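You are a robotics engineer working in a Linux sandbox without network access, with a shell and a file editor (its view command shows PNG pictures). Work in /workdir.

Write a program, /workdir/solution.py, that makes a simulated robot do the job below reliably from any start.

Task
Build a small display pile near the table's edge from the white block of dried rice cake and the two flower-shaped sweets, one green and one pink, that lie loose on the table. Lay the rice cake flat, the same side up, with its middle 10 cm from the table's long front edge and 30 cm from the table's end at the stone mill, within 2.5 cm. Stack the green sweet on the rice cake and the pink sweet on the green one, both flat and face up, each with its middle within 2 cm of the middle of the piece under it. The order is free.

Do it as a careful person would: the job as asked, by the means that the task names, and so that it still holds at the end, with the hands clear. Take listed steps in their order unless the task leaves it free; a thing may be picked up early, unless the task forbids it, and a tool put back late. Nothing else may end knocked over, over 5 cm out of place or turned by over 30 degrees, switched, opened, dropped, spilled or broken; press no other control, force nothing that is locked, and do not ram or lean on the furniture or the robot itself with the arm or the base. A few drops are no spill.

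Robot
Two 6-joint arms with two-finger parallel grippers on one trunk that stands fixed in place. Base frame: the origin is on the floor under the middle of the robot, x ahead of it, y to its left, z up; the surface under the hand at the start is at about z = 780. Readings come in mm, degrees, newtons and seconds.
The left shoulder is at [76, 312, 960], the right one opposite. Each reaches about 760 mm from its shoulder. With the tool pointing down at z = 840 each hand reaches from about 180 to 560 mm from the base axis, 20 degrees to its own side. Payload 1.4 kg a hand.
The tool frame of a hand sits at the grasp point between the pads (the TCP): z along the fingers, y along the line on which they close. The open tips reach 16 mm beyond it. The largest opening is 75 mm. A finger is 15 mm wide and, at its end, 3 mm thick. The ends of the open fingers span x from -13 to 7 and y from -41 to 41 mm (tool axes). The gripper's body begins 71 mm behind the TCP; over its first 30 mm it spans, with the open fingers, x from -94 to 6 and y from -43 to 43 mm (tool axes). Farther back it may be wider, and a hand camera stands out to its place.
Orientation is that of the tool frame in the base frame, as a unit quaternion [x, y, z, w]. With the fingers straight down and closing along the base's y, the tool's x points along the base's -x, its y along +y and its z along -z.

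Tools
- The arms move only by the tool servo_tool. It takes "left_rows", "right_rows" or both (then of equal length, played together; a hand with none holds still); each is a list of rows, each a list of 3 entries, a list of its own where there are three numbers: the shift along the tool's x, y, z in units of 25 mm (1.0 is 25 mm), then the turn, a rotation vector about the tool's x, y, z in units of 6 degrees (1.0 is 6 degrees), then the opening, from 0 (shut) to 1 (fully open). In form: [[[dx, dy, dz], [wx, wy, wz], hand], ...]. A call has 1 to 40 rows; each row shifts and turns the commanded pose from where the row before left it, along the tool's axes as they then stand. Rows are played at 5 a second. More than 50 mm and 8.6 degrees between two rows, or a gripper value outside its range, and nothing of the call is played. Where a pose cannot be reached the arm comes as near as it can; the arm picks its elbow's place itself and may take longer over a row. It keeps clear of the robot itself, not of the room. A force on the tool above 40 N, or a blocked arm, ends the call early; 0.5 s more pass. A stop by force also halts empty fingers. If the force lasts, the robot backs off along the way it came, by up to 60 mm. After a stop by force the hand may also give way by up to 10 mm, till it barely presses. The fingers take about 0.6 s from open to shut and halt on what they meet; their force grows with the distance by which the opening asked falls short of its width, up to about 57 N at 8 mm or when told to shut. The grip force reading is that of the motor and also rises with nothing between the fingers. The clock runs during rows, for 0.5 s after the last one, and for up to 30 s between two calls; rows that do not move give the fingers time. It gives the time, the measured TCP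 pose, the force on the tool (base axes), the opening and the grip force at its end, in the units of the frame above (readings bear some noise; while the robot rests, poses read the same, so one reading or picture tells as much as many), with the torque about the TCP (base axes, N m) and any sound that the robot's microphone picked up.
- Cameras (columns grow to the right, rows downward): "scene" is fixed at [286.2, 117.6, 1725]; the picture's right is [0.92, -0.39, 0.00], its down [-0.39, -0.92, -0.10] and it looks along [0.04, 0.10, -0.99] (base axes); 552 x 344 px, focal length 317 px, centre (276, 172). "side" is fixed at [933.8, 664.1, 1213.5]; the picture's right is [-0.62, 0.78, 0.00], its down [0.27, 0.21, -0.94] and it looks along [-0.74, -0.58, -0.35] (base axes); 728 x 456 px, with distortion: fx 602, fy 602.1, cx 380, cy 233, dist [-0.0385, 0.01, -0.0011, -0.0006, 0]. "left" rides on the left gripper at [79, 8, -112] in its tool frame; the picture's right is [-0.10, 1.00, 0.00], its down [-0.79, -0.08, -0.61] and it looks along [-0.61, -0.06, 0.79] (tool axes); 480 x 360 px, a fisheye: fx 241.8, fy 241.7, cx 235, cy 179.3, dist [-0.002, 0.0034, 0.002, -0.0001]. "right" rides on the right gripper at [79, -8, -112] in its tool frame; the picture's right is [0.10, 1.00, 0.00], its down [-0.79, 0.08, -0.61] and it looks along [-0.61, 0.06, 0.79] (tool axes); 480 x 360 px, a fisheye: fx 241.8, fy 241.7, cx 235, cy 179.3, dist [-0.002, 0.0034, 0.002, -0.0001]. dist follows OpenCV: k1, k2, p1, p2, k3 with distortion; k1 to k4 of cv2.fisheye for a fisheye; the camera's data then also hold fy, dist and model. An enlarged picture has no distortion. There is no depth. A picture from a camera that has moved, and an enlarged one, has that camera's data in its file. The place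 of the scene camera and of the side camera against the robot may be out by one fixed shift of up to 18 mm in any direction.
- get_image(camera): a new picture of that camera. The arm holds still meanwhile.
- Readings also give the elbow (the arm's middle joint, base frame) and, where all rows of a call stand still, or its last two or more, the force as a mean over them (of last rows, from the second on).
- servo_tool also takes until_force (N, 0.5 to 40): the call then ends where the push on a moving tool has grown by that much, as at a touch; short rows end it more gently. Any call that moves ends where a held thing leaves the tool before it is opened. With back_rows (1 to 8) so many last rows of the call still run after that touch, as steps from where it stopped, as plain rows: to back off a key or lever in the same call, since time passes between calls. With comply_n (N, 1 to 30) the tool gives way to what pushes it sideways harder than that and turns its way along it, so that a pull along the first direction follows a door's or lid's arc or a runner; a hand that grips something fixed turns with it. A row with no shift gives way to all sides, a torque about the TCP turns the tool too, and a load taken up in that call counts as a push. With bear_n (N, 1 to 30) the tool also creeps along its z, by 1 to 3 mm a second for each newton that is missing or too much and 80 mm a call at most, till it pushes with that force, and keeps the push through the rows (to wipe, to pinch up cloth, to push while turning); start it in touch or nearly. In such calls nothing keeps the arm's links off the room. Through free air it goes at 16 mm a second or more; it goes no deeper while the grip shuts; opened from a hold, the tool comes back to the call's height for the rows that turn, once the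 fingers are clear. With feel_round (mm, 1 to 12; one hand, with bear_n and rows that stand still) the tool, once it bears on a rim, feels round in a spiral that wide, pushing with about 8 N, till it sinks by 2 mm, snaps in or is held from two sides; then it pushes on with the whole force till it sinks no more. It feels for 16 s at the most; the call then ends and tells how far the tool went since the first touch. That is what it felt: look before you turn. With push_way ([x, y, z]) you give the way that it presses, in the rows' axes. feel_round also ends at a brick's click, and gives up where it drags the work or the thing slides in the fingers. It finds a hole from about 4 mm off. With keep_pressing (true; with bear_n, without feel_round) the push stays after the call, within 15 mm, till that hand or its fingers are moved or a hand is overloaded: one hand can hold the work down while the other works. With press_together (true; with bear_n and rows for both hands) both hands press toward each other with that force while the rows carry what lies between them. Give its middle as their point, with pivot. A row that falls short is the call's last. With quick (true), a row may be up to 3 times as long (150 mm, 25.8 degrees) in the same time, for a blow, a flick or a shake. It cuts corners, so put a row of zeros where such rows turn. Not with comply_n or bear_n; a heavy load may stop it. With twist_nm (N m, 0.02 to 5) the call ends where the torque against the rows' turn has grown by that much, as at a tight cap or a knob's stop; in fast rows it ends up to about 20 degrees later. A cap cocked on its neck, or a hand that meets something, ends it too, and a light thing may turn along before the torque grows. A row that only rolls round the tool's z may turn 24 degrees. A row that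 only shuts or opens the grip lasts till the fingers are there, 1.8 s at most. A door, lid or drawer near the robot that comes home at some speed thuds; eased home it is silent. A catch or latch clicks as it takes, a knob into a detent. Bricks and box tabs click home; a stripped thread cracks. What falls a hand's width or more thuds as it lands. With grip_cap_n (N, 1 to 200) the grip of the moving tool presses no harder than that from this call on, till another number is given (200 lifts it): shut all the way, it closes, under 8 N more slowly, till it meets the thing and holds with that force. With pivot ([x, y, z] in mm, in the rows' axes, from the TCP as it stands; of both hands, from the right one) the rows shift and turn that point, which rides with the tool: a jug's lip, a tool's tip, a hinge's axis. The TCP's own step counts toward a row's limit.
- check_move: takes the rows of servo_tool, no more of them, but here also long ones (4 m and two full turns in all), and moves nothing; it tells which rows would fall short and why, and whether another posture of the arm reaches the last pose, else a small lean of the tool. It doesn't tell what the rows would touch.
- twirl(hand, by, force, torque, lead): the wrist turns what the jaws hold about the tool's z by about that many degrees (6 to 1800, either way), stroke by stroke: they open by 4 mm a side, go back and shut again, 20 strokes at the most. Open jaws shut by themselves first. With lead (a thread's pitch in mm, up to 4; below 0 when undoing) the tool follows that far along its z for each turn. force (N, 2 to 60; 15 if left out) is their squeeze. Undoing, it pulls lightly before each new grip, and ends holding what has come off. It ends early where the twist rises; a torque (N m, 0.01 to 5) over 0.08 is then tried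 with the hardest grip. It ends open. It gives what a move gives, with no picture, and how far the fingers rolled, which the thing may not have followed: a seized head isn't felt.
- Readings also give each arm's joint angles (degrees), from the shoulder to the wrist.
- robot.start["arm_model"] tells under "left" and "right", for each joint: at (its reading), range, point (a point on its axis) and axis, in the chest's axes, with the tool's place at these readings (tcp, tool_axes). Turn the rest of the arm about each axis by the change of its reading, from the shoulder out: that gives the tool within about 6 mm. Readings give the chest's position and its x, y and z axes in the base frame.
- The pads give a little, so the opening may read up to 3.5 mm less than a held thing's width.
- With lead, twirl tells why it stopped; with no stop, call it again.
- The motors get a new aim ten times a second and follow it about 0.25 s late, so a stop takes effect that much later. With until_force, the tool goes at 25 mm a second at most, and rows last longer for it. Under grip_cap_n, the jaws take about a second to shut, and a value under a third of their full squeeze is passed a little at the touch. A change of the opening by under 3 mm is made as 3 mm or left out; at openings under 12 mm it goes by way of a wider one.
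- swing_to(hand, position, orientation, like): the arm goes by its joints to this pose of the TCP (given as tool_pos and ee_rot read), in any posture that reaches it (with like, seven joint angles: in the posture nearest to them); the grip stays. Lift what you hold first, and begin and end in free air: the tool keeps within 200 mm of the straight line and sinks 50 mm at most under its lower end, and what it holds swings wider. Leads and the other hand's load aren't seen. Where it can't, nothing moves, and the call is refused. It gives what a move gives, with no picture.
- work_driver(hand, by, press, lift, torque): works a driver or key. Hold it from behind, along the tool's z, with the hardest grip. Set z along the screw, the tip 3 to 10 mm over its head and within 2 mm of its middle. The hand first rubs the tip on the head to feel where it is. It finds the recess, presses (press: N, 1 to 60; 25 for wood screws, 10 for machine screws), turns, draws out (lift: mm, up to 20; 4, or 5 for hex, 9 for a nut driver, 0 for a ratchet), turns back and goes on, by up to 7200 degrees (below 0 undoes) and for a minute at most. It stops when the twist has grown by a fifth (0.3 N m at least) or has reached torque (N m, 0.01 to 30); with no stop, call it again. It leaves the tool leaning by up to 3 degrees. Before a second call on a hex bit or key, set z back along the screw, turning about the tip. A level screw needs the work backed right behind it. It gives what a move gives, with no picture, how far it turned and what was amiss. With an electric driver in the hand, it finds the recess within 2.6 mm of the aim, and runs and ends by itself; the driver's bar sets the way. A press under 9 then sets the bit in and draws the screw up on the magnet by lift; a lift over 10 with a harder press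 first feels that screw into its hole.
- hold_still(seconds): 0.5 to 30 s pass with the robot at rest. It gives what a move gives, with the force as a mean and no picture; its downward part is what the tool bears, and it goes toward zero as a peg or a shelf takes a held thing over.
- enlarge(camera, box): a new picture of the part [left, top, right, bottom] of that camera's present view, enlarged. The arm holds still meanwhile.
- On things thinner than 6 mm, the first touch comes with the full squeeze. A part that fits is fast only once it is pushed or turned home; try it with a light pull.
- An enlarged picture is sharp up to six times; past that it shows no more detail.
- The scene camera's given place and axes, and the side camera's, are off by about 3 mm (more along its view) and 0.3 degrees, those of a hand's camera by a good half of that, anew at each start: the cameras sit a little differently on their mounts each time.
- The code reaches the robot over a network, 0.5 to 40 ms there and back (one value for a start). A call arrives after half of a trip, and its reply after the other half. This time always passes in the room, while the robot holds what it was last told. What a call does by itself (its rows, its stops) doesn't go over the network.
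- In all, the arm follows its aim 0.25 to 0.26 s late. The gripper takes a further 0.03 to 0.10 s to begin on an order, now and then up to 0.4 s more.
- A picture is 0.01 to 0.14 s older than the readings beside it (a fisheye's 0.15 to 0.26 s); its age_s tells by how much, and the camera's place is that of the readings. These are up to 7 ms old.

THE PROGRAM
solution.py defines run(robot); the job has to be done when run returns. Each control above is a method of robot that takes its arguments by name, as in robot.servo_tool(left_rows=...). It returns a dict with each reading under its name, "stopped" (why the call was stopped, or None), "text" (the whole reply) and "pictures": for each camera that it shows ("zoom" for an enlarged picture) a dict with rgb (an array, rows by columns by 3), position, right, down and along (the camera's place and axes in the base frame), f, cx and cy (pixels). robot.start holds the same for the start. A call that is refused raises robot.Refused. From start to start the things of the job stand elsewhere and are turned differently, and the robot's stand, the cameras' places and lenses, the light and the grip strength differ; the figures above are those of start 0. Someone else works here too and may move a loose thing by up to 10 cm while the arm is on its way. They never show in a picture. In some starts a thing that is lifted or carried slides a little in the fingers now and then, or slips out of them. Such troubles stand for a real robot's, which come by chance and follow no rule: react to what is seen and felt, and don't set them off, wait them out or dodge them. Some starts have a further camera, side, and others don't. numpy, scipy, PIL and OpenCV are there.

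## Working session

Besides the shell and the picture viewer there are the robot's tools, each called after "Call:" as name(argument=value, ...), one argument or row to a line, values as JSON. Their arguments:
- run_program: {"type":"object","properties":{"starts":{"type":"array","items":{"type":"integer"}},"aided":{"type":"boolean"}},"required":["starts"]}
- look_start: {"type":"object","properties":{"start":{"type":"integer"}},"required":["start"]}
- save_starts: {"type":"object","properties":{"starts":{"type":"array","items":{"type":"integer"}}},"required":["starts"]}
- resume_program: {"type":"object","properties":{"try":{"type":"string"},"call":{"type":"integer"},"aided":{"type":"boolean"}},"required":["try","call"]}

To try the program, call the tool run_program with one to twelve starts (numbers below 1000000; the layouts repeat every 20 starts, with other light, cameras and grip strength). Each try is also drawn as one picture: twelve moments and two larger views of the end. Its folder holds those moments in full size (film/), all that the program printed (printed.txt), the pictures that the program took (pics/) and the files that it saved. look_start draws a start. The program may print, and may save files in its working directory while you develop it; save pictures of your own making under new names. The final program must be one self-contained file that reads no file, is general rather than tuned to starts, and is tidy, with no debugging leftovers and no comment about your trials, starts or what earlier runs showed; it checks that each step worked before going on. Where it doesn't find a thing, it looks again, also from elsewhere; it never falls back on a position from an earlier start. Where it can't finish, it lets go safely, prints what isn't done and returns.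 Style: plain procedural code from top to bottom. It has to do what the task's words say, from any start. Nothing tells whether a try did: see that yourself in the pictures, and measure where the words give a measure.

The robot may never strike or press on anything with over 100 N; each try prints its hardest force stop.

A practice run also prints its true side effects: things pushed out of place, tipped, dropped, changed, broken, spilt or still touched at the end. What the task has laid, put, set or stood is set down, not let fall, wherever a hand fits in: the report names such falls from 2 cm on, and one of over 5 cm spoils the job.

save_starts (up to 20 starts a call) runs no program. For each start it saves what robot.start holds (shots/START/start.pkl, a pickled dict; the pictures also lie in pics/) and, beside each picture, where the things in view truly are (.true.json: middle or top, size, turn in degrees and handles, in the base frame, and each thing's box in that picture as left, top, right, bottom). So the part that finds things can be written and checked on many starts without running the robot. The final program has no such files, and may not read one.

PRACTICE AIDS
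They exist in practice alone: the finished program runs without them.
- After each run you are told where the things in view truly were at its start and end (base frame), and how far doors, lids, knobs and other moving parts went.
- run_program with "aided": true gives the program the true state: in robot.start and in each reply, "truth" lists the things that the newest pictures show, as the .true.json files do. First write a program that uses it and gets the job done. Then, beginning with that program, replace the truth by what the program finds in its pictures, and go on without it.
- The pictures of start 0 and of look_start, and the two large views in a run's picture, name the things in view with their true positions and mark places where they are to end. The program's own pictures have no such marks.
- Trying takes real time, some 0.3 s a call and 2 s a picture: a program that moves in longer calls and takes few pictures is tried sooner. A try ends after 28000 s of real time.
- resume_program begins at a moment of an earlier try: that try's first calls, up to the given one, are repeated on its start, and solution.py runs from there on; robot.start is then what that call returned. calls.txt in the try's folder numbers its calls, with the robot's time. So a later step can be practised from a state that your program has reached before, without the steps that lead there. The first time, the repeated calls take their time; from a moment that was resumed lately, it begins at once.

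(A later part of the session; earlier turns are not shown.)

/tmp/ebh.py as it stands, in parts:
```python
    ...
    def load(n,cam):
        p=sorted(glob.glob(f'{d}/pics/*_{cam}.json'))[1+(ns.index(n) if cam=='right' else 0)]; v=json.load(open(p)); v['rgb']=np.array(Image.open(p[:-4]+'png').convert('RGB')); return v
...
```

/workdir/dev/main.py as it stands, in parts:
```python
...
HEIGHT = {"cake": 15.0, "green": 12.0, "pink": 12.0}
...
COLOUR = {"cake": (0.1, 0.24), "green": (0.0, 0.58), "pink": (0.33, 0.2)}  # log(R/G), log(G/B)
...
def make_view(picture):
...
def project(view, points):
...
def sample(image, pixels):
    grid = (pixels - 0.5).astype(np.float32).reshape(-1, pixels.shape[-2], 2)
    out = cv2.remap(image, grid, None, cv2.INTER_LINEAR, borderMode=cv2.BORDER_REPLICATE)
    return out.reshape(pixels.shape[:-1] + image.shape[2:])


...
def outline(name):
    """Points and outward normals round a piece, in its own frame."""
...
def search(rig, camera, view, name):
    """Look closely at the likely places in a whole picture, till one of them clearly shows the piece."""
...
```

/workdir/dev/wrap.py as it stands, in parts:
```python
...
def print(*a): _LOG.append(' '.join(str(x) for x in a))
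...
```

Call:
run_program(
  starts=[1012,1013,1014,1015,1016,1017,1018,1019,1020,1021,1022,1023],
)

```text
start 1012: the program ran to its end; ended at 216 s after 194 calls; force stops 0; side effects: none; picture: runs/033_start1012/film.png
truly, at the start (base frame, mm): dried rice cake middle [419.0, 202.0, 787.0], turned -102.0 degrees; table front strip top [410.0, 330.0, 780.0], turned -90.0 degrees; pressed sugar sweet middle [533.0, 2.0, 786.0], turned 68.0 degrees; pressed sugar sweet middle [386.0, 6.0, 786.0], turned -39.0 degrees; teaspoon middle [565.0, 130.0, 787.0], turned -84.0 degrees; wooden paddle middle [575.0, 332.0, 784.0], turned -86.0 degrees; tin lid middle [630.0, -120.0, 859.0], turned -98.0 degrees; kitchen timer dial middle [660.0, 240.0, 828.0], turned to 0.0 degrees (shut 0.0, open 355.0); kitchen timer middle [660.0, 240.0, 797.0], turned -90.0 degrees; soybean tin middle [630.0, -120.0, 822.0], turned -98.0 degrees; tin lid middle [655.0, 410.0, 859.0], turned -98.0 degrees
truly, at the end (base frame, mm): dried rice cake middle [372.0, -122.0, 787.0], turned -149.0 degrees; table front strip top [410.0, 330.0, 780.0], turned -90.0 degrees; pressed sugar sweet middle [369.0, -123.0, 801.0], turned 49.0 degrees; pressed sugar sweet middle [369.0, -125.0, 814.0], turned -59.0 degrees; kitchen scale tare button middle [632.0, 510.0, 799.0], slid to -0.0 (shut 0.0, open 2.0); tin lid middle [655.0, 410.0, 859.0], turned -98.0 degrees; wooden paddle middle [575.0, 332.0, 784.0], turned -86.0 degrees; tin lid middle [630.0, -330.0, 859.0], turned -98.0 degrees; matcha tin middle [655.0, 410.0, 822.0], turned -98.0 degrees; soybean flour tin middle [630.0, -330.0, 822.0], turned -98.0 degrees
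truly, parts that move: kitchen timer dial turns from 0 (shut) to 355 (open) degrees: 0 at the start, 0 to 0 on the way, 0 at the end; kitchen scale tare button slides from 0 (shut) to 2 (open) mm: -0 at the start, -0 to -0 on the way, -0 at the end; induction plate heat dial turns from 210 (shut) to 0 (open) degrees: 210 at the start, 210 to 210 on the way, 210 at the end
288 lines; The pile is built.

start 1013: the program ran to its end; ended at 199 s after 170 calls; force stops 0; side effects: none; picture: runs/033_start1013/film.png
truly, at the start (base frame, mm): dried rice cake middle [420.0, 22.0, 787.0], turned 16.0 degrees; table front strip top [410.0, 330.0, 780.0], turned -90.0 degrees; pressed sugar sweet middle [500.0, -92.0, 786.0], turned -4.0 degrees; pressed sugar sweet middle [334.0, -57.0, 786.0], turned 100.0 degrees; teaspoon middle [565.0, 130.0, 787.0], turned -84.0 degrees; tin lid middle [630.0, -120.0, 859.0], turned -98.0 degrees; wooden paddle middle [575.0, 332.0, 784.0], turned -86.0 degrees; soybean tin middle [630.0, -120.0, 822.0], turned -98.0 degrees; kitchen timer dial middle [660.0, 240.0, 828.0], turned to 0.0 degrees (shut 0.0, open 355.0); kitchen timer middle [660.0, 240.0, 797.0], turned -90.0 degrees; tin lid middle [630.0, -330.0, 859.0], turned -98.0 degrees; soybean flour tin middle [630.0, -330.0, 822.0], turned -98.0 degrees
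truly, at the end (base frame, mm): dried rice cake middle [368.0, -114.0, 787.0], turned 33.0 degrees; table front strip top [410.0, 330.0, 780.0], turned -90.0 degrees; pressed sugar sweet middle [367.0, -114.0, 801.0], turned -20.0 degrees; pressed sugar sweet middle [367.0, -114.0, 814.0], turned 51.0 degrees; kitchen scale tare button middle [632.0, 510.0, 799.0], slid to -0.0 (shut 0.0, open 2.0); tin lid middle [655.0, 410.0, 859.0], turned -98.0 degrees; tin lid middle [630.0, -330.0, 859.0], turned -98.0 degrees; wooden paddle middle [575.0, 332.0, 784.0], turned -86.0 degrees; matcha tin middle [655.0, 410.0, 822.0], turned -98.0 degrees; soybean flour tin middle [630.0, -330.0, 822.0], turned -98.0 degrees
truly, parts that move: kitchen timer dial turns from 0 (shut) to 355 (open) degrees: 0 at the start, 0 to 0 on the way, 0 at the end; kitchen scale tare button slides from 0 (shut) to 2 (open) mm: -0 at the start, -0 to -0 on the way, -0 at the end
249 lines; The pile is built.

start 1014: the program ran to its end; ended at 239 s after 206 calls; force stops 0; side effects: none; picture: runs/033_start1014/film.png
truly, at the start (base frame, mm): dried rice cake middle [316.0, 127.0, 787.0], turned 131.0 degrees; table front strip top [410.0, 280.0, 780.0], turned -90.0 degrees; pressed sugar sweet middle [510.0, -32.0, 786.0], turned 97.0 degrees; pressed sugar sweet middle [361.0, 27.0, 786.0], turned 79.0 degrees; teaspoon middle [565.0, 80.0, 787.0], turned -84.0 degrees; wooden paddle middle [575.0, 282.0, 784.0], turned -86.0 degrees; tin lid middle [630.0, -170.0, 859.0], turned -98.0 degrees; kitchen timer dial middle [660.0, 190.0, 828.0], turned to 0.0 degrees (shut 0.0, open 355.0); soybean tin middle [630.0, -170.0, 822.0], turned -98.0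 degrees; kitchen timer middle [660.0, 190.0, 797.0], turned -90.0 degrees; tin lid middle [630.0, -380.0, 859.0], turned -98.0 degrees; tin lid middle [655.0, 360.0, 859.0], turned -98.0 degrees; soybean flour tin middle [630.0, -380.0, 822.0], turned -98.0 degrees; matcha tin middle [655.0, 360.0, 822.0], turned -98.0 degrees
truly, at the end (base frame, mm): dried rice cake middle [376.0, -169.0, 787.0], turned 33.0 degrees; table front strip top [410.0, 280.0, 780.0], turned -90.0 degrees; pressed sugar sweet middle [376.0, -168.0, 801.0], turned 83.0 degrees; pressed sugar sweet middle [377.0, -169.0, 814.0], turned 50.0 degrees; tin lid middle [630.0, -380.0, 859.0], turned -98.0 degrees; kitchen scale tare button middle [632.0, 460.0, 799.0], slid to -0.0 (shut 0.0, open 2.0); soybean flour tin middle [630.0, -380.0, 822.0], turned -98.0 degrees; tin lid middle [655.0, 360.0, 859.0], turned -98.0 degrees; matcha tin middle [655.0, 360.0, 822.0], turned -98.0 degrees; wooden paddle middle [575.0, 282.0, 784.0], turned -86.0 degrees
truly, parts that move: kitchen timer dial turns from 0 (shut) to 355 (open) degrees: 0 at the start, 0 to 0 on the way, 0 at the end; kitchen scale tare button slides from 0 (shut) to 2 (open) mm: -0 at the start, -0 to -0 on the way, -0 at the end; induction plate heat dial turns from 210 (shut) to 0 (open) degrees: 210 at the start, 210 to 210 on the way, 210 at the end
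310 lines; The pile is built.

start 1015: the program ran to its end; ended at 141 s after 122 calls; force stops 0; side effects: none; picture: runs/033_start1015/film.png
truly, at the start (base frame, mm): dried rice cake middle [407.0, 151.0, 787.0], turned 59.0 degrees; table front strip top [360.0, 330.0, 780.0], turned -90.0 degrees; pressed sugar sweet middle [467.0, -80.0, 786.0], turned 37.0 degrees; pressed sugar sweet middle [269.0, 16.0, 786.0], turned -159.0 degrees; teaspoon middle [515.0, 130.0, 787.0], turned -84.0 degrees; wooden paddle middle [525.0, 332.0, 784.0], turned -86.0 degrees; kitchen timer dial middle [610.0, 240.0, 828.0], turned to 0.0 degrees (shut 0.0, open 355.0); tin lid middle [580.0, -120.0, 859.0], turned -98.0 degrees; kitchen timer middle [610.0, 240.0, 797.0], turned -90.0 degrees; soybean tin middle [580.0, -120.0, 822.0], turned -98.0 degrees; induction plate heat dial middle [689.0, 90.0, 817.0], turned to 210.0 degrees (shut 210.0, open 0.0); tin lid middle [580.0, -330.0, 859.0], turned -98.0 degrees; tin lid middle [605.0, 410.0, 859.0], turned -98.0 degrees; matcha tin middle [605.0, 410.0, 822.0], turned -98.0 degrees; soybean flour tin middle [580.0, -330.0, 822.0], turned -98.0 degrees
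truly, at the end (base frame, mm): dried rice cake middle [323.0, -114.0, 787.0], turned 32.0 degrees; table front strip top [360.0, 330.0, 780.0], turned -90.0 degrees; pressed sugar sweet middle [328.0, -111.0, 801.0], turned 12.0 degrees; pressed sugar sweet middle [328.0, -109.0, 814.0], turned 161.0 degrees; kitchen scale tare button middle [582.0, 510.0, 799.0], slid to -0.0 (shut 0.0, open 2.0); tin lid middle [580.0, -330.0, 859.0], turned -98.0 degrees; tin lid middle [605.0, 410.0, 859.0], turned -98.0 degrees; soybean flour tin middle [580.0, -330.0, 822.0], turned -98.0 degrees; matcha tin middle [605.0, 410.0, 822.0], turned -98.0 degrees; wooden paddle middle [525.0, 332.0, 784.0], turned -86.0 degrees; kitchen scale middle [665.0, 570.0, 789.0], turned -87.0 degrees
truly, parts that move: kitchen timer dial turns from 0 (shut) to 355 (open) degrees: 0 at the start, 0 to 0 on the way, 0 at the end; induction plate heat dial turns from 210 (shut) to 0 (open) degrees: 210 at the start, 210 to 210 on the way, 210 at the end; kitchen scale tare button slides from 0 (shut) to 2 (open) mm: -0 at the start, -0 to -0 on the way, -0 at the end
185 lines; The pile is built.

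start 1016: the program ran to its end; ended at 288 s after 242 calls; force stops 0; side effects: none; picture: runs/033_start1016/film.png
truly, at the start (base frame, mm): dried rice cake middle [403.0, 211.0, 787.0], turned 133.0 degrees; table front strip top [460.0, 330.0, 780.0], turned -90.0 degrees; pressed sugar sweet middle [472.0, 80.0, 786.0], turned 56.0 degrees; pressed sugar sweet middle [415.0, 99.0, 786.0], turned -119.0 degrees; teaspoon middle [615.0, 130.0, 787.0], turned -84.0 degrees; wooden paddle middle [625.0, 332.0, 784.0], turned -86.0 degrees; tin lid middle [680.0, -120.0, 859.0], turned -98.0 degrees; kitchen timer dial middle [710.0, 240.0, 828.0], turned to 0.0 degrees (shut 0.0, open 355.0); soybean tin middle [680.0, -120.0, 822.0], turned -98.0 degrees; kitchen timer middle [710.0, 240.0, 797.0], turned -90.0 degrees; tin lid middle [705.0, 410.0, 859.0], turned -98.0 degrees; tin lid middle [680.0, -330.0, 859.0], turned -98.0 degrees; matcha tin middle [705.0, 410.0, 822.0], turned -98.0 degrees; soybean flour tin middle [680.0, -330.0, 822.0], turned -98.0 degrees
truly, at the end (base frame, mm): dried rice cake middle [423.0, -119.0, 787.0], turned 39.0 degrees; table front strip top [460.0, 330.0, 780.0], turned -90.0 degrees; pressed sugar sweet middle [422.0, -118.0, 801.0], turned 15.0 degrees; pressed sugar sweet middle [416.0, -119.0, 814.0], turned -169.0 degrees
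truly, parts that move: kitchen timer dial turns from 0 (shut) to 355 (open) degrees: 0 at the start, 0 to 0 on the way, 0 at the end; kitchen scale tare button slides from 0 (shut) to 2 (open) mm: -0 at the start, -0 to -0 on the way, -0 at the end; induction plate heat dial turns from 210 (shut) to 0 (open) degrees: 210 at the start, 210 to 210 on the way, 210 at the end
360 lines; The pile is built.

start 1017: the program ran to its end; ended at 217 s after 176 calls; force stops 0; side effects: none; picture: runs/033_start1017/film.png
truly, at the start (base frame, mm): dried rice cake middle [257.0, 144.0, 787.0], turned -81.0 degrees; table front strip top [360.0, 280.0, 780.0], turned -90.0 degrees; pressed sugar sweet middle [419.0, -1.0, 786.0], turned 132.0 degrees; pressed sugar sweet middle [277.0, 58.0, 786.0], turned -104.0 degrees; tin lid middle [580.0, -170.0, 859.0], turned -98.0 degrees; soybean tin middle [580.0, -170.0, 822.0], turned -98.0 degrees; teaspoon middle [515.0, 80.0, 787.0], turned -84.0 degrees; wooden paddle middle [525.0, 282.0, 784.0], turned -86.0 degrees; kitchen timer dial middle [610.0, 190.0, 828.0], turned to 0.0 degrees (shut 0.0, open 355.0); kitchen timer middle [610.0, 190.0, 797.0], turned -90.0 degrees; tin lid middle [580.0, -380.0, 859.0], turned -98.0 degrees; tin lid middle [605.0, 360.0, 859.0], turned -98.0 degrees; soybean flour tin middle [580.0, -380.0, 822.0], turned -98.0 degrees; matcha tin middle [605.0, 360.0, 822.0], turned -98.0 degrees; induction plate heat dial middle [689.0, 40.0, 817.0], turned to 210.0 degrees (shut 210.0, open 0.0)
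truly, at the end (base frame, mm): dried rice cake middle [316.0, -167.0, 787.0], turned -78.0 degrees; table front strip top [360.0, 280.0, 780.0], turned -90.0 degrees; pressed sugar sweet middle [317.0, -166.0, 801.0], turned 116.0 degrees; pressed sugar sweet middle [319.0, -168.0, 814.0], turned -132.0 degrees; tin lid middle [580.0, -380.0, 859.0], turned -98.0 degrees; kitchen scale tare button middle [582.0, 461.0, 799.0], slid to -0.0 (shut 0.0, open 2.0); soybean flour tin middle [580.0, -380.0, 822.0], turned -98.0 degrees; wooden paddle middle [525.0, 282.0, 784.0], turned -86.0 degrees; kitchen scale middle [665.0, 520.0, 789.0], turned -87.0 degrees
truly, parts that move: kitchen timer dial turns from 0 (shut) to 355 (open) degrees: 0 at the start, 0 to 0 on the way, 0 at the end; induction plate heat dial turns from 210 (shut) to 0 (open) degrees: 210 at the start, 210 to 210 on the way, 210 at the end; kitchen scale tare button slides from 0 (shut) to 2 (open) mm: -0 at the start, -0 to -0 on the way, -0 at the end
271 lines; The pile is built.

start 1018: the program ran to its end; ended at 261 s after 222 calls; force stops 0; side effects: none; picture: runs/033_start1018/film.png
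truly, at the start (base frame, mm): dried rice cake middle [386.0, 186.0, 787.0], turned -26.0 degrees; table front strip top [410.0, 330.0, 780.0], turned -90.0 degrees; pressed sugar sweet middle [426.0, 95.0, 786.0], turned 137.0 degrees; pressed sugar sweet middle [301.0, 87.0, 786.0], turned -114.0 degrees; wooden paddle middle [575.0, 332.0, 784.0], turned -86.0 degrees; teaspoon middle [565.0, 130.0, 787.0], turned -84.0 degrees; kitchen timer dial middle [660.0, 240.0, 828.0], turned to 0.0 degrees (shut 0.0, open 355.0); kitchen timer middle [660.0, 240.0, 797.0], turned -90.0 degrees; tin lid middle [655.0, 410.0, 859.0], turned -98.0 degrees; matcha tin middle [655.0, 410.0, 822.0], turned -98.0 degrees; tin lid middle [630.0, -120.0, 859.0], turned -98.0 degrees; kitchen scale tare button middle [632.0, 510.0, 799.0], slid to -0.0 (shut 0.0, open 2.0); induction plate heat dial middle [739.0, 90.0, 817.0], turned to 210.0 degrees (shut 210.0, open 0.0); soybean tin middle [630.0, -120.0, 822.0], turned -98.0 degrees
truly, at the end (base frame, mm): dried rice cake middle [375.0, -114.0, 787.0], turned -71.0 degrees; table front strip top [410.0, 330.0, 780.0], turned -90.0 degrees; pressed sugar sweet middle [375.0, -114.0, 801.0], turned 124.0 degrees; pressed sugar sweet middle [370.0, -118.0, 814.0], turned -165.0 degrees; kitchen scale tare button middle [632.0, 510.0, 799.0], slid to -0.0 (shut 0.0, open 2.0); tin lid middle [630.0, -330.0, 859.0], turned -98.0 degrees; wooden paddle middle [575.0, 332.0, 784.0], turned -86.0 degrees; matcha tin middle [655.0, 410.0, 822.0], turned -98.0 degrees; soybean flour tin middle [630.0, -330.0, 822.0], turned -98.0 degrees
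truly, parts that move: kitchen timer dial turns from 0 (shut) to 355 (open) degrees: 0 at the start, 0 to 0 on the way, 0 at the end; kitchen scale tare button slides from 0 (shut) to 2 (open) mm: -0 at the start, -0 to -0 on the way, -0 at the end; induction plate heat dial turns from 210 (shut) to 0 (open) degrees: 210 at the start, 210 to 210 on the way, 210 at the end
342 lines; The pile is built.

start 1019: the program ran to its end; ended at 160 s after 138 calls; force stops 0; side effects: none; picture: runs/033_start1019/film.png
truly, at the start (base frame, mm): dried rice cake middle [321.0, 224.0, 787.0], turned 19.0 degrees; table front strip top [410.0, 380.0, 780.0], turned -90.0 degrees; pressed sugar sweet middle [396.0, 31.0, 786.0], turned -105.0 degrees; pressed sugar sweet middle [316.0, 4.0, 786.0], turned -121.0 degrees; teaspoon middle [565.0, 180.0, 787.0], turned -84.0 degrees; wooden paddle middle [575.0, 382.0, 784.0], turned -86.0 degrees; tin lid middle [630.0, -70.0, 859.0], turned -98.0 degrees; kitchen timer dial middle [660.0, 290.0, 828.0], turned to 0.0 degrees (shut 0.0, open 355.0); soybean tin middle [630.0, -70.0, 822.0], turned -98.0 degrees; kitchen timer middle [660.0, 290.0, 797.0], turned -90.0 degrees; tin lid middle [655.0, 460.0, 859.0], turned -98.0 degrees; tin lid middle [630.0, -280.0, 859.0], turned -98.0 degrees; matcha tin middle [655.0, 460.0, 822.0], turned -98.0 degrees; soybean flour tin middle [630.0, -280.0, 822.0], turned -98.0 degrees
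truly, at the end (base frame, mm): dried rice cake middle [371.0, -65.0, 787.0], turned 38.0 degrees; table front strip top [410.0, 380.0, 780.0], turned -90.0 degrees; pressed sugar sweet middle [369.0, -64.0, 801.0], turned -126.0 degrees; pressed sugar sweet middle [372.0, -61.0, 814.0], turned -163.0 degrees; wooden paddle middle [575.0, 382.0, 784.0], turned -86.0 degrees; kitchen scale tare button middle [632.0, 560.0, 799.0], slid to -0.0 (shut 0.0, open 2.0); tin lid middle [630.0, -280.0, 859.0], turned -98.0 degrees
truly, parts that move: kitchen timer dial turns from 0 (shut) to 355 (open) degrees: 0 at the start, 0 to 0 on the way, 0 at the end; kitchen scale tare button slides from 0 (shut) to 2 (open) mm: -0 at the start, -0 to -0 on the way, -0 at the end; induction plate heat dial turns from 210 (shut) to 0 (open) degrees: 210 at the start, 210 to 210 on the way, 210 at the end
213 lines; The pile is built.

start 1020: the program ran to its end; ended at 296 s after 251 calls; force stops 0; side effects: none; picture: runs/033_start1020/film.png
truly, at the start (base frame, mm): dried rice cake middle [491.0, 127.0, 787.0], turned 112.0 degrees; table front strip top [460.0, 380.0, 780.0], turned -90.0 degrees; pressed sugar sweet middle [529.0, -61.0, 786.0], turned 80.0 degrees; pressed sugar sweet middle [505.0, 36.0, 786.0], turned 40.0 degrees; wooden paddle middle [625.0, 382.0, 784.0], turned -86.0 degrees; tin lid middle [680.0, -70.0, 859.0], turned -98.0 degrees; kitchen scale tare button middle [682.0, 560.0, 799.0], slid to -0.0 (shut 0.0, open 2.0); tin lid middle [705.0, 460.0, 859.0], turned -98.0 degrees; soybean tin middle [680.0, -70.0, 822.0], turned -98.0 degrees; matcha tin middle [705.0, 460.0, 822.0], turned -98.0 degrees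; tin lid middle [680.0, -280.0, 859.0], turned -98.0 degrees; soybean flour tin middle [680.0, -280.0, 822.0], turned -98.0 degrees
truly, at the end (base frame, mm): dried rice cake middle [428.0, -73.0, 787.0], turned 43.0 degrees; table front strip top [460.0, 380.0, 780.0], turned -90.0 degrees; pressed sugar sweet middle [430.0, -64.0, 801.0], turned 49.0 degrees; pressed sugar sweet middle [433.0, -63.0, 814.0], turned 18.0 degrees; wooden paddle middle [625.0, 382.0, 784.0], turned -86.0 degrees; tin lid middle [705.0, 460.0, 859.0], turned -98.0 degrees
truly, parts that move: kitchen scale tare button slides from 0 (shut) to 2 (open) mm: -0 at the start, -0 to -0 on the way, -0 at the end; kitchen timer dial turns from 0 (shut) to 355 (open) degrees: 0 at the start, 0 to 0 on the way, 0 at the end; induction plate heat dial turns from 210 (shut) to 0 (open) degrees: 210 at the start, 210 to 210 on the way, 210 at the end
374 lines; The pile is built.

start 1021: the program ran to its end; ended at 143 s after 129 calls; force stops 0; side effects: none; picture: runs/033_start1021/film.png
truly, at the start (base frame, mm): dried rice cake middle [337.0, 60.0, 787.0], turned 106.0 degrees; table front strip top [410.0, 280.0, 780.0], turned -90.0 degrees; pressed sugar sweet middle [474.0, -27.0, 786.0], turned -83.0 degrees; pressed sugar sweet middle [343.0, -20.0, 786.0], turned -137.0 degrees; tin lid middle [630.0, -170.0, 859.0], turned -98.0 degrees; teaspoon middle [565.0, 80.0, 787.0], turned -84.0 degrees; soybean tin middle [630.0, -170.0, 822.0], turned -98.0 degrees; wooden paddle middle [575.0, 282.0, 784.0], turned -86.0 degrees; tin lid middle [630.0, -380.0, 859.0], turned -98.0 degrees; kitchen timer dial middle [660.0, 190.0, 828.0], turned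 to 0.0 degrees (shut 0.0, open 355.0); soybean flour tin middle [630.0, -380.0, 822.0], turned -98.0 degrees; kitchen timer middle [660.0, 190.0, 797.0], turned -90.0 degrees; tin lid middle [655.0, 360.0, 859.0], turned -98.0 degrees; matcha tin middle [655.0, 360.0, 822.0], turned -98.0 degrees; induction plate heat dial middle [739.0, 40.0, 817.0], turned to 210.0 degrees (shut 210.0, open 0.0); small dish middle [758.0, -280.0, 792.0], turned -90.0 degrees
truly, at the end (base frame, mm): dried rice cake middle [367.0, -171.0, 787.0], turned 103.0 degrees; table front strip top [410.0, 280.0, 780.0], turned -90.0 degrees; pressed sugar sweet middle [368.0, -171.0, 801.0], turned -96.0 degrees; pressed sugar sweet middle [367.0, -170.0, 814.0], turned -169.0 degrees; tin lid middle [630.0, -380.0, 859.0], turned -98.0 degrees; kitchen scale tare button middle [632.0, 460.0, 799.0], slid to -0.0 (shut 0.0, open 2.0); soybean flour tin middle [630.0, -380.0, 822.0], turned -98.0 degrees; tin lid middle [655.0, 360.0, 859.0], turned -98.0 degrees
truly, parts that move: kitchen timer dial turns from 0 (shut) to 355 (open) degrees: 0 at the start, 0 to 0 on the way, 0 at the end; induction plate heat dial turns from 210 (shut) to 0 (open) degrees: 210 at the start, 210 to 210 on the way, 210 at the end; kitchen scale tare button slides from 0 (shut) to 2 (open) mm: -0 at the start, -0 to -0 on the way, -0 at the end
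198 lines; The pile is built.

start 1022: the program ran to its end; ended at 154 s after 131 calls; force stops 0; side effects: none; picture: runs/033_start1022/film.png
truly, at the start (base frame, mm): dried rice cake middle [336.0, 22.0, 787.0], turned 90.0 degrees; table front strip top [460.0, 330.0, 780.0], turned -90.0 degrees; pressed sugar sweet middle [555.0, -95.0, 786.0], turned -13.0 degrees; pressed sugar sweet middle [437.0, -12.0, 786.0], turned 162.0 degrees; tin lid middle [680.0, -120.0, 859.0], turned -98.0 degrees; teaspoon middle [615.0, 130.0, 787.0], turned -84.0 degrees; soybean tin middle [680.0, -120.0, 822.0], turned -98.0 degrees; tin lid middle [680.0, -330.0, 859.0], turned -98.0 degrees
truly, at the end (base frame, mm): dried rice cake middle [420.0, -118.0, 787.0], turned 105.0 degrees; table front strip top [460.0, 330.0, 780.0], turned -90.0 degrees; pressed sugar sweet middle [425.0, -118.0, 801.0], turned -22.0 degrees; pressed sugar sweet middle [426.0, -116.0, 814.0], turned 122.0 degrees
truly, parts that move: kitchen timer dial turns from 0 (shut) to 355 (open) degrees: 0 at the start, 0 to 0 on the way, 0 at the end; induction plate heat dial turns from 210 (shut) to 0 (open) degrees: 210 at the start, 210 to 210 on the way, 210 at the end
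194 lines; The pile is built.

start 1023: the program ran to its end; ended at 146 s after 126 calls; force stops 0; side effects: none; picture: runs/033_start1023/film.png
truly, at the start (base frame, mm): dried rice cake middle [521.0, 207.0, 787.0], turned -140.0 degrees; table front strip top [460.0, 380.0, 780.0], turned -90.0 degrees; pressed sugar sweet middle [552.0, 53.0, 786.0], turned -15.0 degrees; pressed sugar sweet middle [340.0, 149.0, 786.0], turned -179.0 degrees; tin lid middle [680.0, -70.0, 859.0], turned -98.0 degrees; wooden paddle middle [625.0, 382.0, 784.0], turned -86.0 degrees
truly, at the end (base frame, mm): dried rice cake middle [412.0, -78.0, 787.0], turned -137.0 degrees; table front strip top [460.0, 380.0, 780.0], turned -90.0 degrees; pressed sugar sweet middle [415.0, -81.0, 801.0], turned -47.0 degrees; pressed sugar sweet middle [413.0, -79.0, 814.0], turned 133.0 degrees; wooden paddle middle [625.0, 382.0, 784.0], turned -86.0 degrees
truly, parts that move: kitchen timer dial turns from 0 (shut) to 355 (open) degrees: 0 at the start, 0 to 0 on the way, 0 at the end; induction plate heat dial turns from 210 (shut) to 0 (open) degrees: 210 at the start, 210 to 210 on the way, 210 at the end
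189 lines; The pile is built.
```

```bash
cd /workdir; python dev/score.py 033; sed -n 190,207p runs/032_start1004/dbg.txt | cut -c1-200
```

```text
1012 EBH cake:l22 cake:l22 green:r30 pink:r15 None 
1013 pink*:l15 cake:l22 green:r15 pink:r15 None 
1014 EBH cake:r15!R! cake:l30 cake:l30 green:r22 pink:r15 None 
1015 cake:l22 green:r15 pink:r15 None 
1016 EBH cake:l22 cake:r15 cake:r15!B! cake:l30 green:r30 pink:r22 None {'stopped in row 1 (right hand): the held thing left'}
1017 cake:r15!B! cake:r22!R! cake:l22!R! cake:r15 green:r15 pink:r15 None {'stopped in row 3 (right hand): the held thing left'}
1018 EBH cake:l22!B! cake:r30!R! cake:r22 green:l22!S [I up[2.4_2.3]s0.89] green:r15 pink:r15 None {'stopped in row 3 (left hand): the held thing left '}
1019 EBH cake:l15 green:r15 pink:r15 None 
1020 cake:l22 cake:l22 green:r22 pink:l22!S [I up[-2.3_-2.8]s0.89] pink*:r15 pink:r15 None 
1021 cake:r15 green:r15 pink:r15 None 
1022 cake:r15 green:r22 pink:r15 None 
1023 cake:l22 green:l22 pink:l22 None 
#130 t157.5 r rows6 [ 347.8 -167.   826.3] F[-0.5, -0.7, 0.9] w52.7 g0.1 j[24, 10, 0, 132, 16, 93, 15]  
#131 t158.6 r rows3 [ 345.7 -168.4  853.1] F[-0.7, -0.1, -2.2] w52.7 g0.0 j[24, 6, 0, 128, 24, 93, 15]  
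#132 t159.5 r rows2 [ 345.1 -168.8  859.4] F[0.4, 1.0, -2.4] w52.7 g0.0 j[24, 6, 0, 128, 25, 93, 15]  
#133 enlarge {'camera': 'right', 'box': [183, 66, 291, 174]} 
  > find_in green [ 355.6 -163.3  798.3] up[-2.  -2.1] yaw10 s0.83 c0.09 d1
  > well_seated True
  > carry True
#134 t160.9 r rows4 [ 315.1 -184.9  944.8] F[-1.5, -0.6, -3.1] w52.7 g0.1 j[24, -8, 0, 121, 46, 90, 0]  
#135 t163.8 r rows12 [ 283.1 -517.2 1003.3] F[-2.8, 3.5, -3.3] w74.5 g0.1 j[-44, 18, 0, 78, 84, 90, 0]  
#136 get_image {'camera': 'scene'} 
#137 enlarge {'camera': 'scene', 'box': [250, 94, 314, 158]} 
  > find_in cake [ 361.  -169.1  780. ] up[-0.1  0.1] yaw33 s0.75 c0.03 d1
#138 enlarge {'camera': 'scene', 'box': [201, 127, 265, 191]} 
  > find_in pink [379.7 -42.2 780. ] up[-0.  0.] yaw6 s0.94 c0.04 d1
#139 enlarge {'camera': 'scene', 'box': [250, 91, 314, 155]} 
  > find_in green [ 352.1 -181.1  780. ] up[-0.   0.1] yaw11 s0.83 c0.07 d1
  > next_step [green, [ 361.  -169.1  795. ], cake]
#140 check_move {'right_rows': [[[4.152124767988195, 5.061813345546103, 1.274159058380446], [-0.7175912715217311, -1.0455396685904796, -5.599716242958896], 1.0], [[0.8214126789213563, 6.46047477824684
```

```bash
cd /workdir; for s in 1018 1020; do n=$(grep -n "well_seated False" runs/033_start$s/dbg.txt | cut -d: -f1); sed -n "$((n-30)),$((n+22))p" runs/033_start$s/dbg.txt | grep -v check_move | cut -c1-150; echo; done
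```

```text
#119 t142.6 l rows8 [398.5 -23.7 827. ] F[-4.4, 3.9, -1.2] w31.4 g6.4 j[42, 39, 0, 87, 32, 84, -11]  
#120 t143.5 l rows2 [398.6 -22.9 829.8] F[-1.9, 1.5, -0.8] w31.4 g7.0 j[42, 39, 0, 87, 33, 84, -11]  
#121 t145.2 l rows6 [ 372.9 -103.3  835.5] F[-3.9, 5.4, -1.5] w31.4 g6.6 j[51, 49, 0, 69, 41, 87, -2]  
#122 enlarge {'camera': 'left', 'box': [114, 17, 354, 256]} 
  > held_piece green [ 376.2 -107.3  813.4] up[0.4 0.2] yaw53 s0.77 c0.24 d1
  > find_in cake [ 377.4 -102.9  785.9] up[1.  4.1] yaw107 s0.68 c0.04 d0
#123 t147.0 l rows3 [373.2 -92.  827.5] F[2.3, -4.2, 0.1] w31.4 g6.3 j[50, 46, 0, 75, 36, 85, -2]  
#124 enlarge {'camera': 'left', 'box': [148, 65, 319, 237]} 
  > held_piece green [375.  -95.4 806.9] up[1.9 2.2] yaw54 s0.79 c0.18 d1
  > find_in cake [ 379.2 -102.6  784.9] up[0.9 4.2] yaw107 s0.65 c0.04 d1
#125 t148.1 l rows2 [378.2 -98.9 828.2] F[0.0, 0.0, -0.9] w31.4 g6.3 j[50, 46, 0, 75, 34, 84, -3]  
#126 enlarge {'camera': 'left', 'box': [147, 58, 321, 233]} 
  > held_piece green [ 380.1 -102.6  807.9] up[1.1 4.2] yaw53 s0.78 c0.09 d1
  > bring_over [[ 379.4 -101.5  799.8], [0.  0.1 1. ], 7.950396155473712]
#127 t149.4 l rows4 [378.5 -99.6 828.2] F[2.0, -2.5, -0.6] w31.4 g7.0 j[50, 46, 0, 76, 34, 84, -2]  
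#128 t150.8 l rows4 [ 379.1 -100.6  828.1] F[2.1, -3.3, 0.5] w31.4 g5.8 j[50, 46, 0, 76, 33, 84, -2]  
#129 t152.1 l rows4 [ 378.6 -100.8  827.3] F[2.1, -2.6, 1.1] w31.4 g6.2 j[50, 46, 0, 76, 33, 84, -2]  
#130 t153.4 l rows4 [ 379.1 -100.8  827.2] F[0.4, -1.0, 0.4] w31.4 g6.4 j[50, 46, 0, 76, 33, 84, -2]  
#131 t154.7 l rows4 [ 379.2 -101.4  826.4] F[1.2, -1.1, 1.2] w31.4 g6.5 j[50, 46, 0, 76, 32, 84, -2]  
#132 t156.0 l rows4 [ 379.4 -102.2  826.4] F[1.2, -0.2, 0.5] w31.4 g6.4 j[50, 46, 0, 76, 32, 84, -2]  
#133 t157.3 l rows4 [ 380.4 -102.   825.8] F[0.1, -1.0, 0.1] w31.4 g5.9 j[50, 46, 0, 76, 32, 84, -2]  
#134 t158.6 l rows4 [ 380.4 -102.9  825.2] F[-0.7, 0.1, 1.8] w31.4 g6.3 j[50, 46, 0, 76, 31, 84, -2]  
#135 t159.9 l rows4 [ 380.5 -103.   824.8] F[0.3, -0.3, 1.7] w31.4 g6.0 j[50, 46, 0, 77, 31, 84, -2]  
#136 t161.3 l rows4 [ 380.2 -102.2  821.5] F[-2.0, 1.3, 1.1] w31.4 g6.4 j[50, 46, 0, 77, 31, 84, -2]  
  > lower False
#137 t163.2 l rows6 [ 380.1 -102.2  821.4] F[-1.8, 1.3, 1.2] w53.5 g0.1 j[50, 46, 0, 77, 31, 84, -2]  
#138 t164.3 l rows3 [376.8 -98.1 838. ] F[1.8, -2.4, -2.7] w53.5 g0.1 j[50, 46, 0, 74, 36, 84, -2]  
#139 t165.2 l rows2 [377.1 -98.2 856.2] F[-0.2, -0.3, -1.6] w53.5 g0.0 j[50, 44, 0, 73, 39, 84, -3]  
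#140 enlarge {'camera': 'left', 'box': [182, 54, 293, 165]} 
  > find_in green [ 380.5 -104.4  792.9] up[ 1.2 -0.7] yaw53 s0.77 c0.01 d1
  > well_seated False
  > carry True
#141 t166.6 l rows4 [352.3 -68.3 940.8] F[-2.2, 2.6, -3.3] w53.5 g0.0 j[51, 31, 0, 75, 49, 89, 0]  
#142 t170.3 l rows16 [278.5 517.5 999.5] F[-2.6, -3.2, -2.3] w74.9 g0.2 j[-46, 18, 0, 80, 82, 89, 0]  
#143 get_image {'camera': 'scene'} 
#144 enlarge {'camera': 'scene', 'box': [216, 239, 286, 310]} 
  > find_in cake [ 371.7 -116.9  780. ] up[-0.  0.] yaw109 s0.87 c0.04 d1
#145 enlarge {'camera': 'scene', 'box': [286, 148, 350, 212]} 
  > find_in pink [298.1  85.1 780. ] up[0. 0.] yaw30 s0.96 c0.06 d1
#146 enlarge {'camera': 'scene', 'box': [219, 244, 283, 308]} 
  > find_in green [ 372.1 -118.3  780. ] up[-0.  0.] yaw54 s0.82 c0.07 d1
#147 t175.1 r rows13 [ 330.1 -142.1  890.3] F[-0.2, -0.8, 1.4] w74.6 g0.0 j[30, 3, 0, 123, 33, 89, 0]  
#148 enlarge {'camera': 'right', 'box': [149, 46, 316, 213]} 
  > fits_at_any_slant green [ 372.5 -124.7  785.5] up[2.4 2.3] yaw56 s0.89 c0.05 d1
#149 t181.4 r rows4 [ 301.8 -162.3  972.5] F[-2.4, -2.8, -3.4] w74.6 g0.1 j[30, -9, 0, 114, 53, 90, 0]  
#150 t184.6 r rows13 [ 276.5 -515.8 1009.4] F[-2.4, 3.8, -3.1] w74.6 g0.2 j[-45, 17, 0, 78, 84, 90, 0]  
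  > inspect green [ 372.5 -124.7  785.5] up[2.4 2.3] yaw56 s0.89 c0.05 d1
  > next_step [green, [ 371.7 -116.9  795. ], cake]
  > plan_carry {'yaw': 18.0, 'tilt': 15.0, 'place_tilt': 15.0, 'approach': 15.0, 'cost': 0.4, 'hand': 'right', 'place_yaw': 15.2, 'lift': 16.0}
#152 t187.8 r rows12 [ 340.  -140.7  935.8] F[-5.0, -2.7, -1.3] w53.5 g0.0 j[29, 8, 0, 105, 52, 89, 0]  
#153 t188.9 r rows3 [ 352.  -123.1  892. ] F[0.1, -1.2, 1.2] w53.5 g0.1 j[31, 13, 0, 109, 42, 93, 12]  
#154 enlarge {'camera': 'right', 'box': [149, 19, 320, 190]} 

#139 t166.2 l rows5 [504.7  25.9 812.3] F[-0.3, -0.3, 2.3] w54.1 g0.1 j[31, 48, 0, 78, 27, 89, 0]  
#140 enlarge {'camera': 'left', 'box': [169, 81, 296, 208]} 
  > find_in pink [506.4  23.8 787.5] up[-3.6  3.7] yaw41 s0.63 c0.30 d1
#141 t167.5 l rows3 [502.2  27.4 806.8] F[0.3, -1.7, 1.3] w54.1 g0.1 j[31, 48, 0, 78, 27, 89, 0]  
#142 enlarge {'camera': 'left', 'box': [169, 91, 296, 218]} 
  > find_in pink [506.5  23.9 787.1] up[-3.6  3.7] yaw40 s0.64 c0.26 d1
  > reach_round pink [506.5  23.9 787.1] up[-3.6  3.7] yaw40 s0.64 c0.26 d1
#143 t171.0 l rows6 [501.3  29.  805.2] F[-3.6, 2.3, 1.1] w31.6 g8.3 j[31, 48, 0, 78, 27, 89, 0]  
#144 t171.9 l rows2 [496.   32.6 808.9] F[-2.0, -0.2, -1.7] w31.6 g8.5 j[31, 48, 0, 77, 30, 88, 0]  
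#145 t172.8 l rows2 [494.8  33.1 822.9] F[1.2, -0.4, -2.4] w31.6 g8.6 j[31, 46, 0, 76, 33, 88, 0]  
#146 t174.2 l rows4 [480.3  -6.2 828.4] F[4.9, -3.6, -2.3] w31.6 g8.6 j[35, 46, 0, 76, 31, 85, -8]  
#147 t175.3 l rows3 [480.9  -6.5 854.4] F[0.3, 0.1, -1.8] w31.6 g8.8 j[35, 45, 0, 72, 36, 85, -8]  
#148 t177.1 l rows6 [435.6 -80.4 872.6] F[-4.7, 4.9, -0.3] w31.6 g8.3 j[45, 46, 0, 66, 39, 88, -1]  
#149 enlarge {'camera': 'left', 'box': [113, 9, 351, 247]} 
  > held_piece pink [442.4 -87.3 853.2] up[-0.9  2.9] yaw28 s0.75 c0.19 d1
  > find_in green [431.3 -89.8 804.7] up[-2.2  4.6] yaw52 s0.74 c0.10 d1
#150 t179.1 l rows5 [419.6 -77.7 837.8] F[5.8, -4.4, -0.2] w31.6 g8.9 j[46, 44, 0, 78, 29, 88, 1]  
#151 enlarge {'camera': 'left', 'box': [149, 70, 320, 241]} 
  > held_piece pink [424.4 -82.2 820.5] up[-2.4  3.1] yaw27 s0.70 c0.21 d1
  > find_in green [425.  -83.3 819.8] up[-2.2  4.6] yaw26 s0.69 c0.60 d1
#152 t180.7 l rows4 [419.1 -77.5 854. ] F[-0.5, 0.2, -1.2] w31.6 g8.0 j[46, 42, 0, 79, 29, 88, 1]  
#153 enlarge {'camera': 'left', 'box': [147, 64, 322, 239]} 
  > held_piece pink [425.7 -84.  835.8] up[-4.2  5.8] yaw28 s0.69 c0.16 d1
  > bring_over [[424.5 -82.3 831.8], [-0.   0.1  1. ], 3.780439968462972]
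  > lower False
#154 t182.7 l rows6 [419.  -77.6 854.2] F[3.8, -3.6, -1.0] w52.7 g0.0 j[46, 42, 0, 79, 29, 88, 1]  
#155 t183.8 l rows3 [419.1 -77.1 881.1] F[-0.8, -0.7, -1.7] w52.7 g0.2 j[46, 40, 0, 75, 34, 88, 0]  
#156 t184.8 l rows2 [419.7 -77.8 886.5] F[0.9, -0.7, -1.9] w52.7 g0.1 j[46, 40, 0, 74, 35, 88, 0]  
#157 enlarge {'camera': 'left', 'box': [177, 53, 290, 166]} 
  > find_in pink [427.2 -88.  820.4] up[-1.3  2.7] yaw26 s0.76 c0.18 d1
  > well_seated False
  > carry True
#158 t186.3 l rows4 [386.5 -43.8 979.5] F[0.6, 0.4, -0.7] w52.7 g0.1 j[46, 26, 0, 76, 47, 90, 0]  
#159 t189.8 l rows15 [ 276.7  520.  1007.2] F[-3.0, -3.7, -2.6] w74.5 g0.1 j[-45, 18, 0, 78, 84, 90, -1]  
#160 get_image {'camera': 'scene'} 
#161 enlarge {'camera': 'scene', 'box': [136, 186, 204, 254]} 
  > find_in cake [417.2 -80.4 780. ] up[0.1 0.1] yaw43 s0.87 c0.07 d0
#162 enlarge {'camera': 'scene', 'box': [137, 186, 201, 250]} 
  > find_in pink [409.4 -80.7 780. ] up[-0.  0.] yaw26 s0.65 c0.04 d1
#163 enlarge {'camera': 'scene', 'box': [138, 188, 202, 252]} 
  > find_in None
#164 enlarge {'camera': 'scene', 'box': [137, 184, 201, 248]} 
  > find_in None
#165 enlarge {'camera': 'scene', 'box': [267, 261, 331, 325]} 
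  > find_in None
#166 enlarge {'camera': 'scene', 'box': [358, 280, 422, 344]} 
  > find_in None
#167 enlarge {'camera': 'scene', 'box': [360, 251, 424, 315]} 
  > find_in None
#168 enlarge {'camera': 'scene', 'box': [205, 110, 269, 174]} 
  > find_in None
#169 enlarge {'camera': 'scene', 'box': [381, 243, 445, 307]} 
  > find_in None
```

```bash
cd /workdir; cat > dev/seats.py <<'E'
import sys,re,glob,numpy as np
np.set_printoptions(suppress=True,precision=1)
def arr(s): return np.array([float(x) for x in s.replace(',',' ').split()])
H={'cake':15,'green':12}
rows=[]
for run in sys.argv[1:]:
  for d in sorted(glob.glob(f'/workdir/runs/{run}_start*')):
    try: L=open(d+'/dbg.txt').read().split('\n')
    except: continue
    bases=[];seat=None
    for i,l in enumerate(L):
        if '> reach_round' in l: bases=[];seat=None
        if '> held_piece' in l and '> find_in' in L[i+1]:
            m=re.search(r'find_in (\w+) \[([^\]]*)\].* s(\S+) c(\S+)',L[i+1])
            bases.append(m and (m.group(1),arr(m.group(2)),float(m.group(3)),float(m.group(4))))
        if '> bring_over [[' in l: seat=arr(l.split('[[')[1].split(']')[0])
        if '> well_seated' in l and bases and bases[0]:
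            m=re.search(r'find_in (\w+) \[([^\]]*)\]',L[i-1]); 
            after=arr(m.group(2)) if m else np.full(3,np.nan)
            b0=bases[0]; b1=bases[1] if len(bases)>1 else None
            rows.append((d.split('/')[-1],b0[0],b0[2],b0[3],(b1[1]-b0[1]) if b1 else np.full(3,np.nan),b1[2] if b1 else np.nan,b1[3] if b1 else np.nan,after-(b0[1]+[0,0,H[b0[0]]]),after-seat,'True' in l))
for nm in H:
    R=[r for r in rows if r[1]==nm]
    D=np.array([r[4] for r in R]);A0=np.array([r[7] for r in R]);A=np.array([r[8] for r in R])
    print(nm,len(R),'look1 missing',np.isnan(D[:,0]).sum(),'d mean',np.nanmean(D,0),'sd',np.nanstd(D,0),'| after-seat0',np.nanmean(A0,0),np.nanstd(A0,0),'| after-seat',np.nanmean(A,0),np.nanstd(A,0))
    print(' colour0 pct',np.percentile([r[3] for r in R],[50,90,100]).round(2).tolist(),'colour1',np.nanpercentile([r[6] for r in R],[50,90,97,100]).round(2).tolist())
    for r in R:
        if np.linalg.norm(r[4][:2])>5 or abs(r[4][2])>5 or not r[9] or r[6]>0.3: print('  ',*r)
E
python dev/seats.py 020 021 023 024 025 026 027 028 029 030 032 033
```

```text
cake 108 look1 missing 0 d mean [-0.3  0.1 -0.1] sd [1.8 0.9 1.1] | after-seat0 [0.5 0.3 3. ] [2.2 1.7 5.2] | after-seat [1.4 0.4 3.2] [1.8 2.  4.8]
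 colour0 pct [0.06, 0.15, 0.23] colour1 [0.06, 0.19, 0.24, 0.33]
   021_start102 cake 0.68 0.08 [-0.1  0.   1.1] 0.69 0.19 [ 3.9  1.4 11.9] [ 4.   0.8 10.8] False
   021_start102 cake 0.73 0.14 [-1.3  1.7  0.9] 0.74 0.16 [ 0.6  1.1 12.2] [ 2.4 -1.2 11.3] False
   021_start102 cake 0.72 0.14 [-9.3 -1.5  2.9] 0.65 0.25 [-7.6 -1.2 13. ] [ 2.  -0.1 10.1] False
   021_start102 cake 0.7 0.16 [-0.3  0.1  0.5] 0.69 0.18 [ 3.3  1.3 12.6] [ 4.   0.8 12.1] False
   021_start102 cake 0.72 0.15 [-0.2  1.1 -0.2] 0.7 0.15 [ 1.   0.4 11.9] [ 1.5 -1.2 12.1] False
   021_start102 cake 0.75 0.13 [-0.4  0.6  0.4] 0.72 0.17 [ 0.8  1.  12.3] [ 1.5  0.  11.9] False
   021_start102 cake 0.76 0.13 [-0.5  0.4  0.4] 0.72 0.15 [-0.3 -0.9 12.4] [ 0.4 -1.6 12. ] False
   021_start102 cake 0.68 0.14 [ 0.   0.4 -0.1] 0.72 0.15 [-0.3  0.2 12.1] [-0.1 -0.7 12.2] False
   021_start102 cake 0.74 0.15 [-0.2  1.2  0.3] 0.69 0.17 [ 2.8  0.9 12.1] [ 3.  -0.9 11.8] False
   021_start102 cake 0.73 0.14 [-0.7  0.7  0.3] 0.75 0.16 [ 1.2  0.  12.3] [ 2.3 -1.1 12. ] False
   021_start102 cake 0.72 0.14 [0.1 0.5 0. ] 0.72 0.15 [-0.1  0.5 12.7] [ 0.2 -0.5 12.7] False
   021_start102 cake 0.74 0.15 [-0.2  0.7  0.4] 0.7 0.17 [ 1.   1.6 12.4] [ 1.4  0.4 12. ] False
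   021_start102 cake 0.76 0.14 [-0.5  1.3  0. ] 0.68 0.17 [-0.4  1.2 11.7] [ 0.5 -0.6 11.7] False
   021_start102 cake 0.75 0.11 [0.9 1.4 0.4] 0.67 0.18 [ 1.5  0.7 12.9] [ 0.6 -1.1 12.5] False
   021_start102 cake 0.71 0.14 [-8.  -1.6  0.7] 0.68 0.19 [-6.3 -0.8 12.5] [ 2.2  0.4 11.8] False
   021_start102 cake 0.72 0.13 [-1.1  0.8  0.5] 0.68 0.16 [ 0.1  1.8 12.6] [ 1.1  0.5 12.2] False
   021_start102 cake 0.75 0.14 [0.1 0.2 0.8] 0.66 0.22 [ 2.5  1.5 12.5] [ 2.5  0.9 11.7] False
   021_start102 cake 0.71 0.13 [-1.2  2.1  0.2] 0.69 0.14 [-0.8  2.1 12.2] [ 0.8 -0.5 12.1] False
   021_start102 cake 0.73 0.11 [-7.  -1.8  1. ] 0.68 0.24 [-2.   0.  12.8] [ 4.9  1.6 11.9] False
   021_start102 cake 0.74 0.15 [-0.7  0.6  0. ] 0.7 0.15 [ 1.   0.6 12.5] [ 1.9 -0.5 12.6] False
   021_start102 cake 0.74 0.13 [0.1 0.9 0.7] 0.7 0.17 [ 0.9 -0.3 12.7] [ 1.  -1.8 12. ] False
   021_start102 cake 0.76 0.14 [-0.3  0.6  0.4] 0.72 0.18 [ 0.1  1.7 12. ] [ 0.7  0.7 11.6] False
   021_start102 cake 0.73 0.13 [ 0.1 -0.2  0.4] 0.73 0.14 [ 0.5  0.6 12.4] [ 0.7  0.4 12. ] False
   027_start708 cake 0.78 0.02 [0.3 2.4 4.2] 0.61 0.04 [nan nan nan] [nan nan nan] False
   032_start1002 cake 0.87 0.23 [ 0.4 -0.1 -1.4] 0.63 0.33 [ 1.9  1.  -0.3] [1.7 1.  1.1] True
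   033_start1018 cake 0.68 0.04 [ 1.8  0.3 -1. ] 0.65 0.04 [ 3.1 -1.5 -8. ] [ 1.1 -2.9 -6.9] False
green 61 look1 missing 9 d mean [-0.8 -0.4  0.9] sd [1.  1.4 2.1] | after-seat0 [ 0.  -0.2  2.6] [1.8 1.4 0.9] | after-seat [1.  0.4 1.8] [1.9 1.9 1.8]
 colour0 pct [0.07, 0.14, 0.17] colour1 [0.09, 0.15, 0.19, 0.6]
   033_start1020 green 0.74 0.1 [-6.3  6.5 15.1] 0.69 0.6 [-4.1  1.8  3.7] [  2.7  -5.7 -11.4] False
```

```bash
cd /workdir; cat > dev/col.py <<'E'
import sys,glob,pickle,numpy as np
sys.path.insert(0,'/workdir/dev')
import main as M
np.set_printoptions(suppress=True,precision=2)
for run in sys.argv[1:]:
  for d in sorted(glob.glob(f'/workdir/runs/{run}_start*')):
    try: F=pickle.load(open(d+'/fits.pkl','rb'))
    except Exception as e: continue
    out=[]
    for f in F:
        o=f['out']
        if f['fn']=='find_in' and o and o['off_colour']>0.33:
            v=M.make_view(f['view']); name=o['name']
            face=M.outline(name)[0]*(0.9 if name=='cake' else 0.65)
            c=np.median(M.sample(v['tint'],M.project(v,o['foot']+(face+M.UP*M.HEIGHT[name])@o['axes'].T)),0)
            out.append(f"#{f['view'].get('n')} {name} s{o['support']:.2f} {c} own{o['off_colour']:.2f} g{np.linalg.norm(c[:2]-M.COLOUR['green']):.2f} p{np.linalg.norm(c[:2]-M.COLOUR['pink']):.2f}")
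    if out: print(d.split('/')[-1],len(out)); [print('   ',x) for x in out[:4]]
E
python dev/col.py 028 029 030 032 033
```

```text
030_start710 1
    #117 pink s0.51 [0.38 0.53 1.  ] own0.34 g0.38 p0.34
030_start714 1
    #184 green s0.50 [0.29 0.41 0.97] own0.34 g0.34 p0.21
033_start1020 1
    #151 green s0.69 [0.52 0.28 0.79] own0.60 g0.60 p0.21
033_start1021 1
    #124 pink s0.51 [0.35 0.57 0.94] own0.37 g0.35 p0.37
```

```bash
cd /workdir; cat > dev/first.py <<'E'
import sys,re,glob,numpy as np
np.set_printoptions(suppress=True,precision=1)
def arr(s): return np.array([float(x) for x in s.replace(',',' ').split()])
D=[];fails=[]
for run in sys.argv[1:]:
  for d in sorted(glob.glob(f'/workdir/runs/{run}_start*')):
    L=open(d+'/dbg.txt').read().split('\n')
    fs=None
    for i,l in enumerate(L):
        if '> plan_carry {' in l: fs=[]
        if fs is not None and '> find_in' in l:
            m=re.search(r'find_in (\w+) \[([^\]]*)\]',l); fs.append(m and arr(m.group(2)))
        if '> reach_round' in l:
            if 'None' in l: fails.append((d.split('/')[-1],len(fs),fs[-1] is None))
            elif len(fs)>2: D.append(np.r_[fs[0]-fs[1],fs[1]-fs[2]])
            fs=None
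D=np.array(D);print(len(D),D.mean(0),D.std(0),np.abs(D).max(0));print(fails)
E
python dev/first.py 030 032 033
```

```text
135 [ 0.1 -0.1  0.7 -0.   0.4  0.2] [2.  2.2 1.4 1.6 1.7 1. ] [6.1 9.6 6.3 3.5 4.4 3.2]
[('030_start712', 2, True), ('030_start713', 7, False), ('030_start717', 4, True), ('030_start717', 4, True), ('030_start719', 2, True), ('030_start725', 2, True), ('030_start740', 2, True), ('032_start1000', 2, True), ('032_start1001', 2, True), ('032_start1002', 2, True), ('032_start1003', 2, True), ('032_start1004', 2, True), ('032_start1007', 2, True), ('032_start1010', 2, True), ('033_start1014', 2, True), ('033_start1017', 4, True), ('033_start1017', 4, True), ('033_start1018', 2, True)]
```

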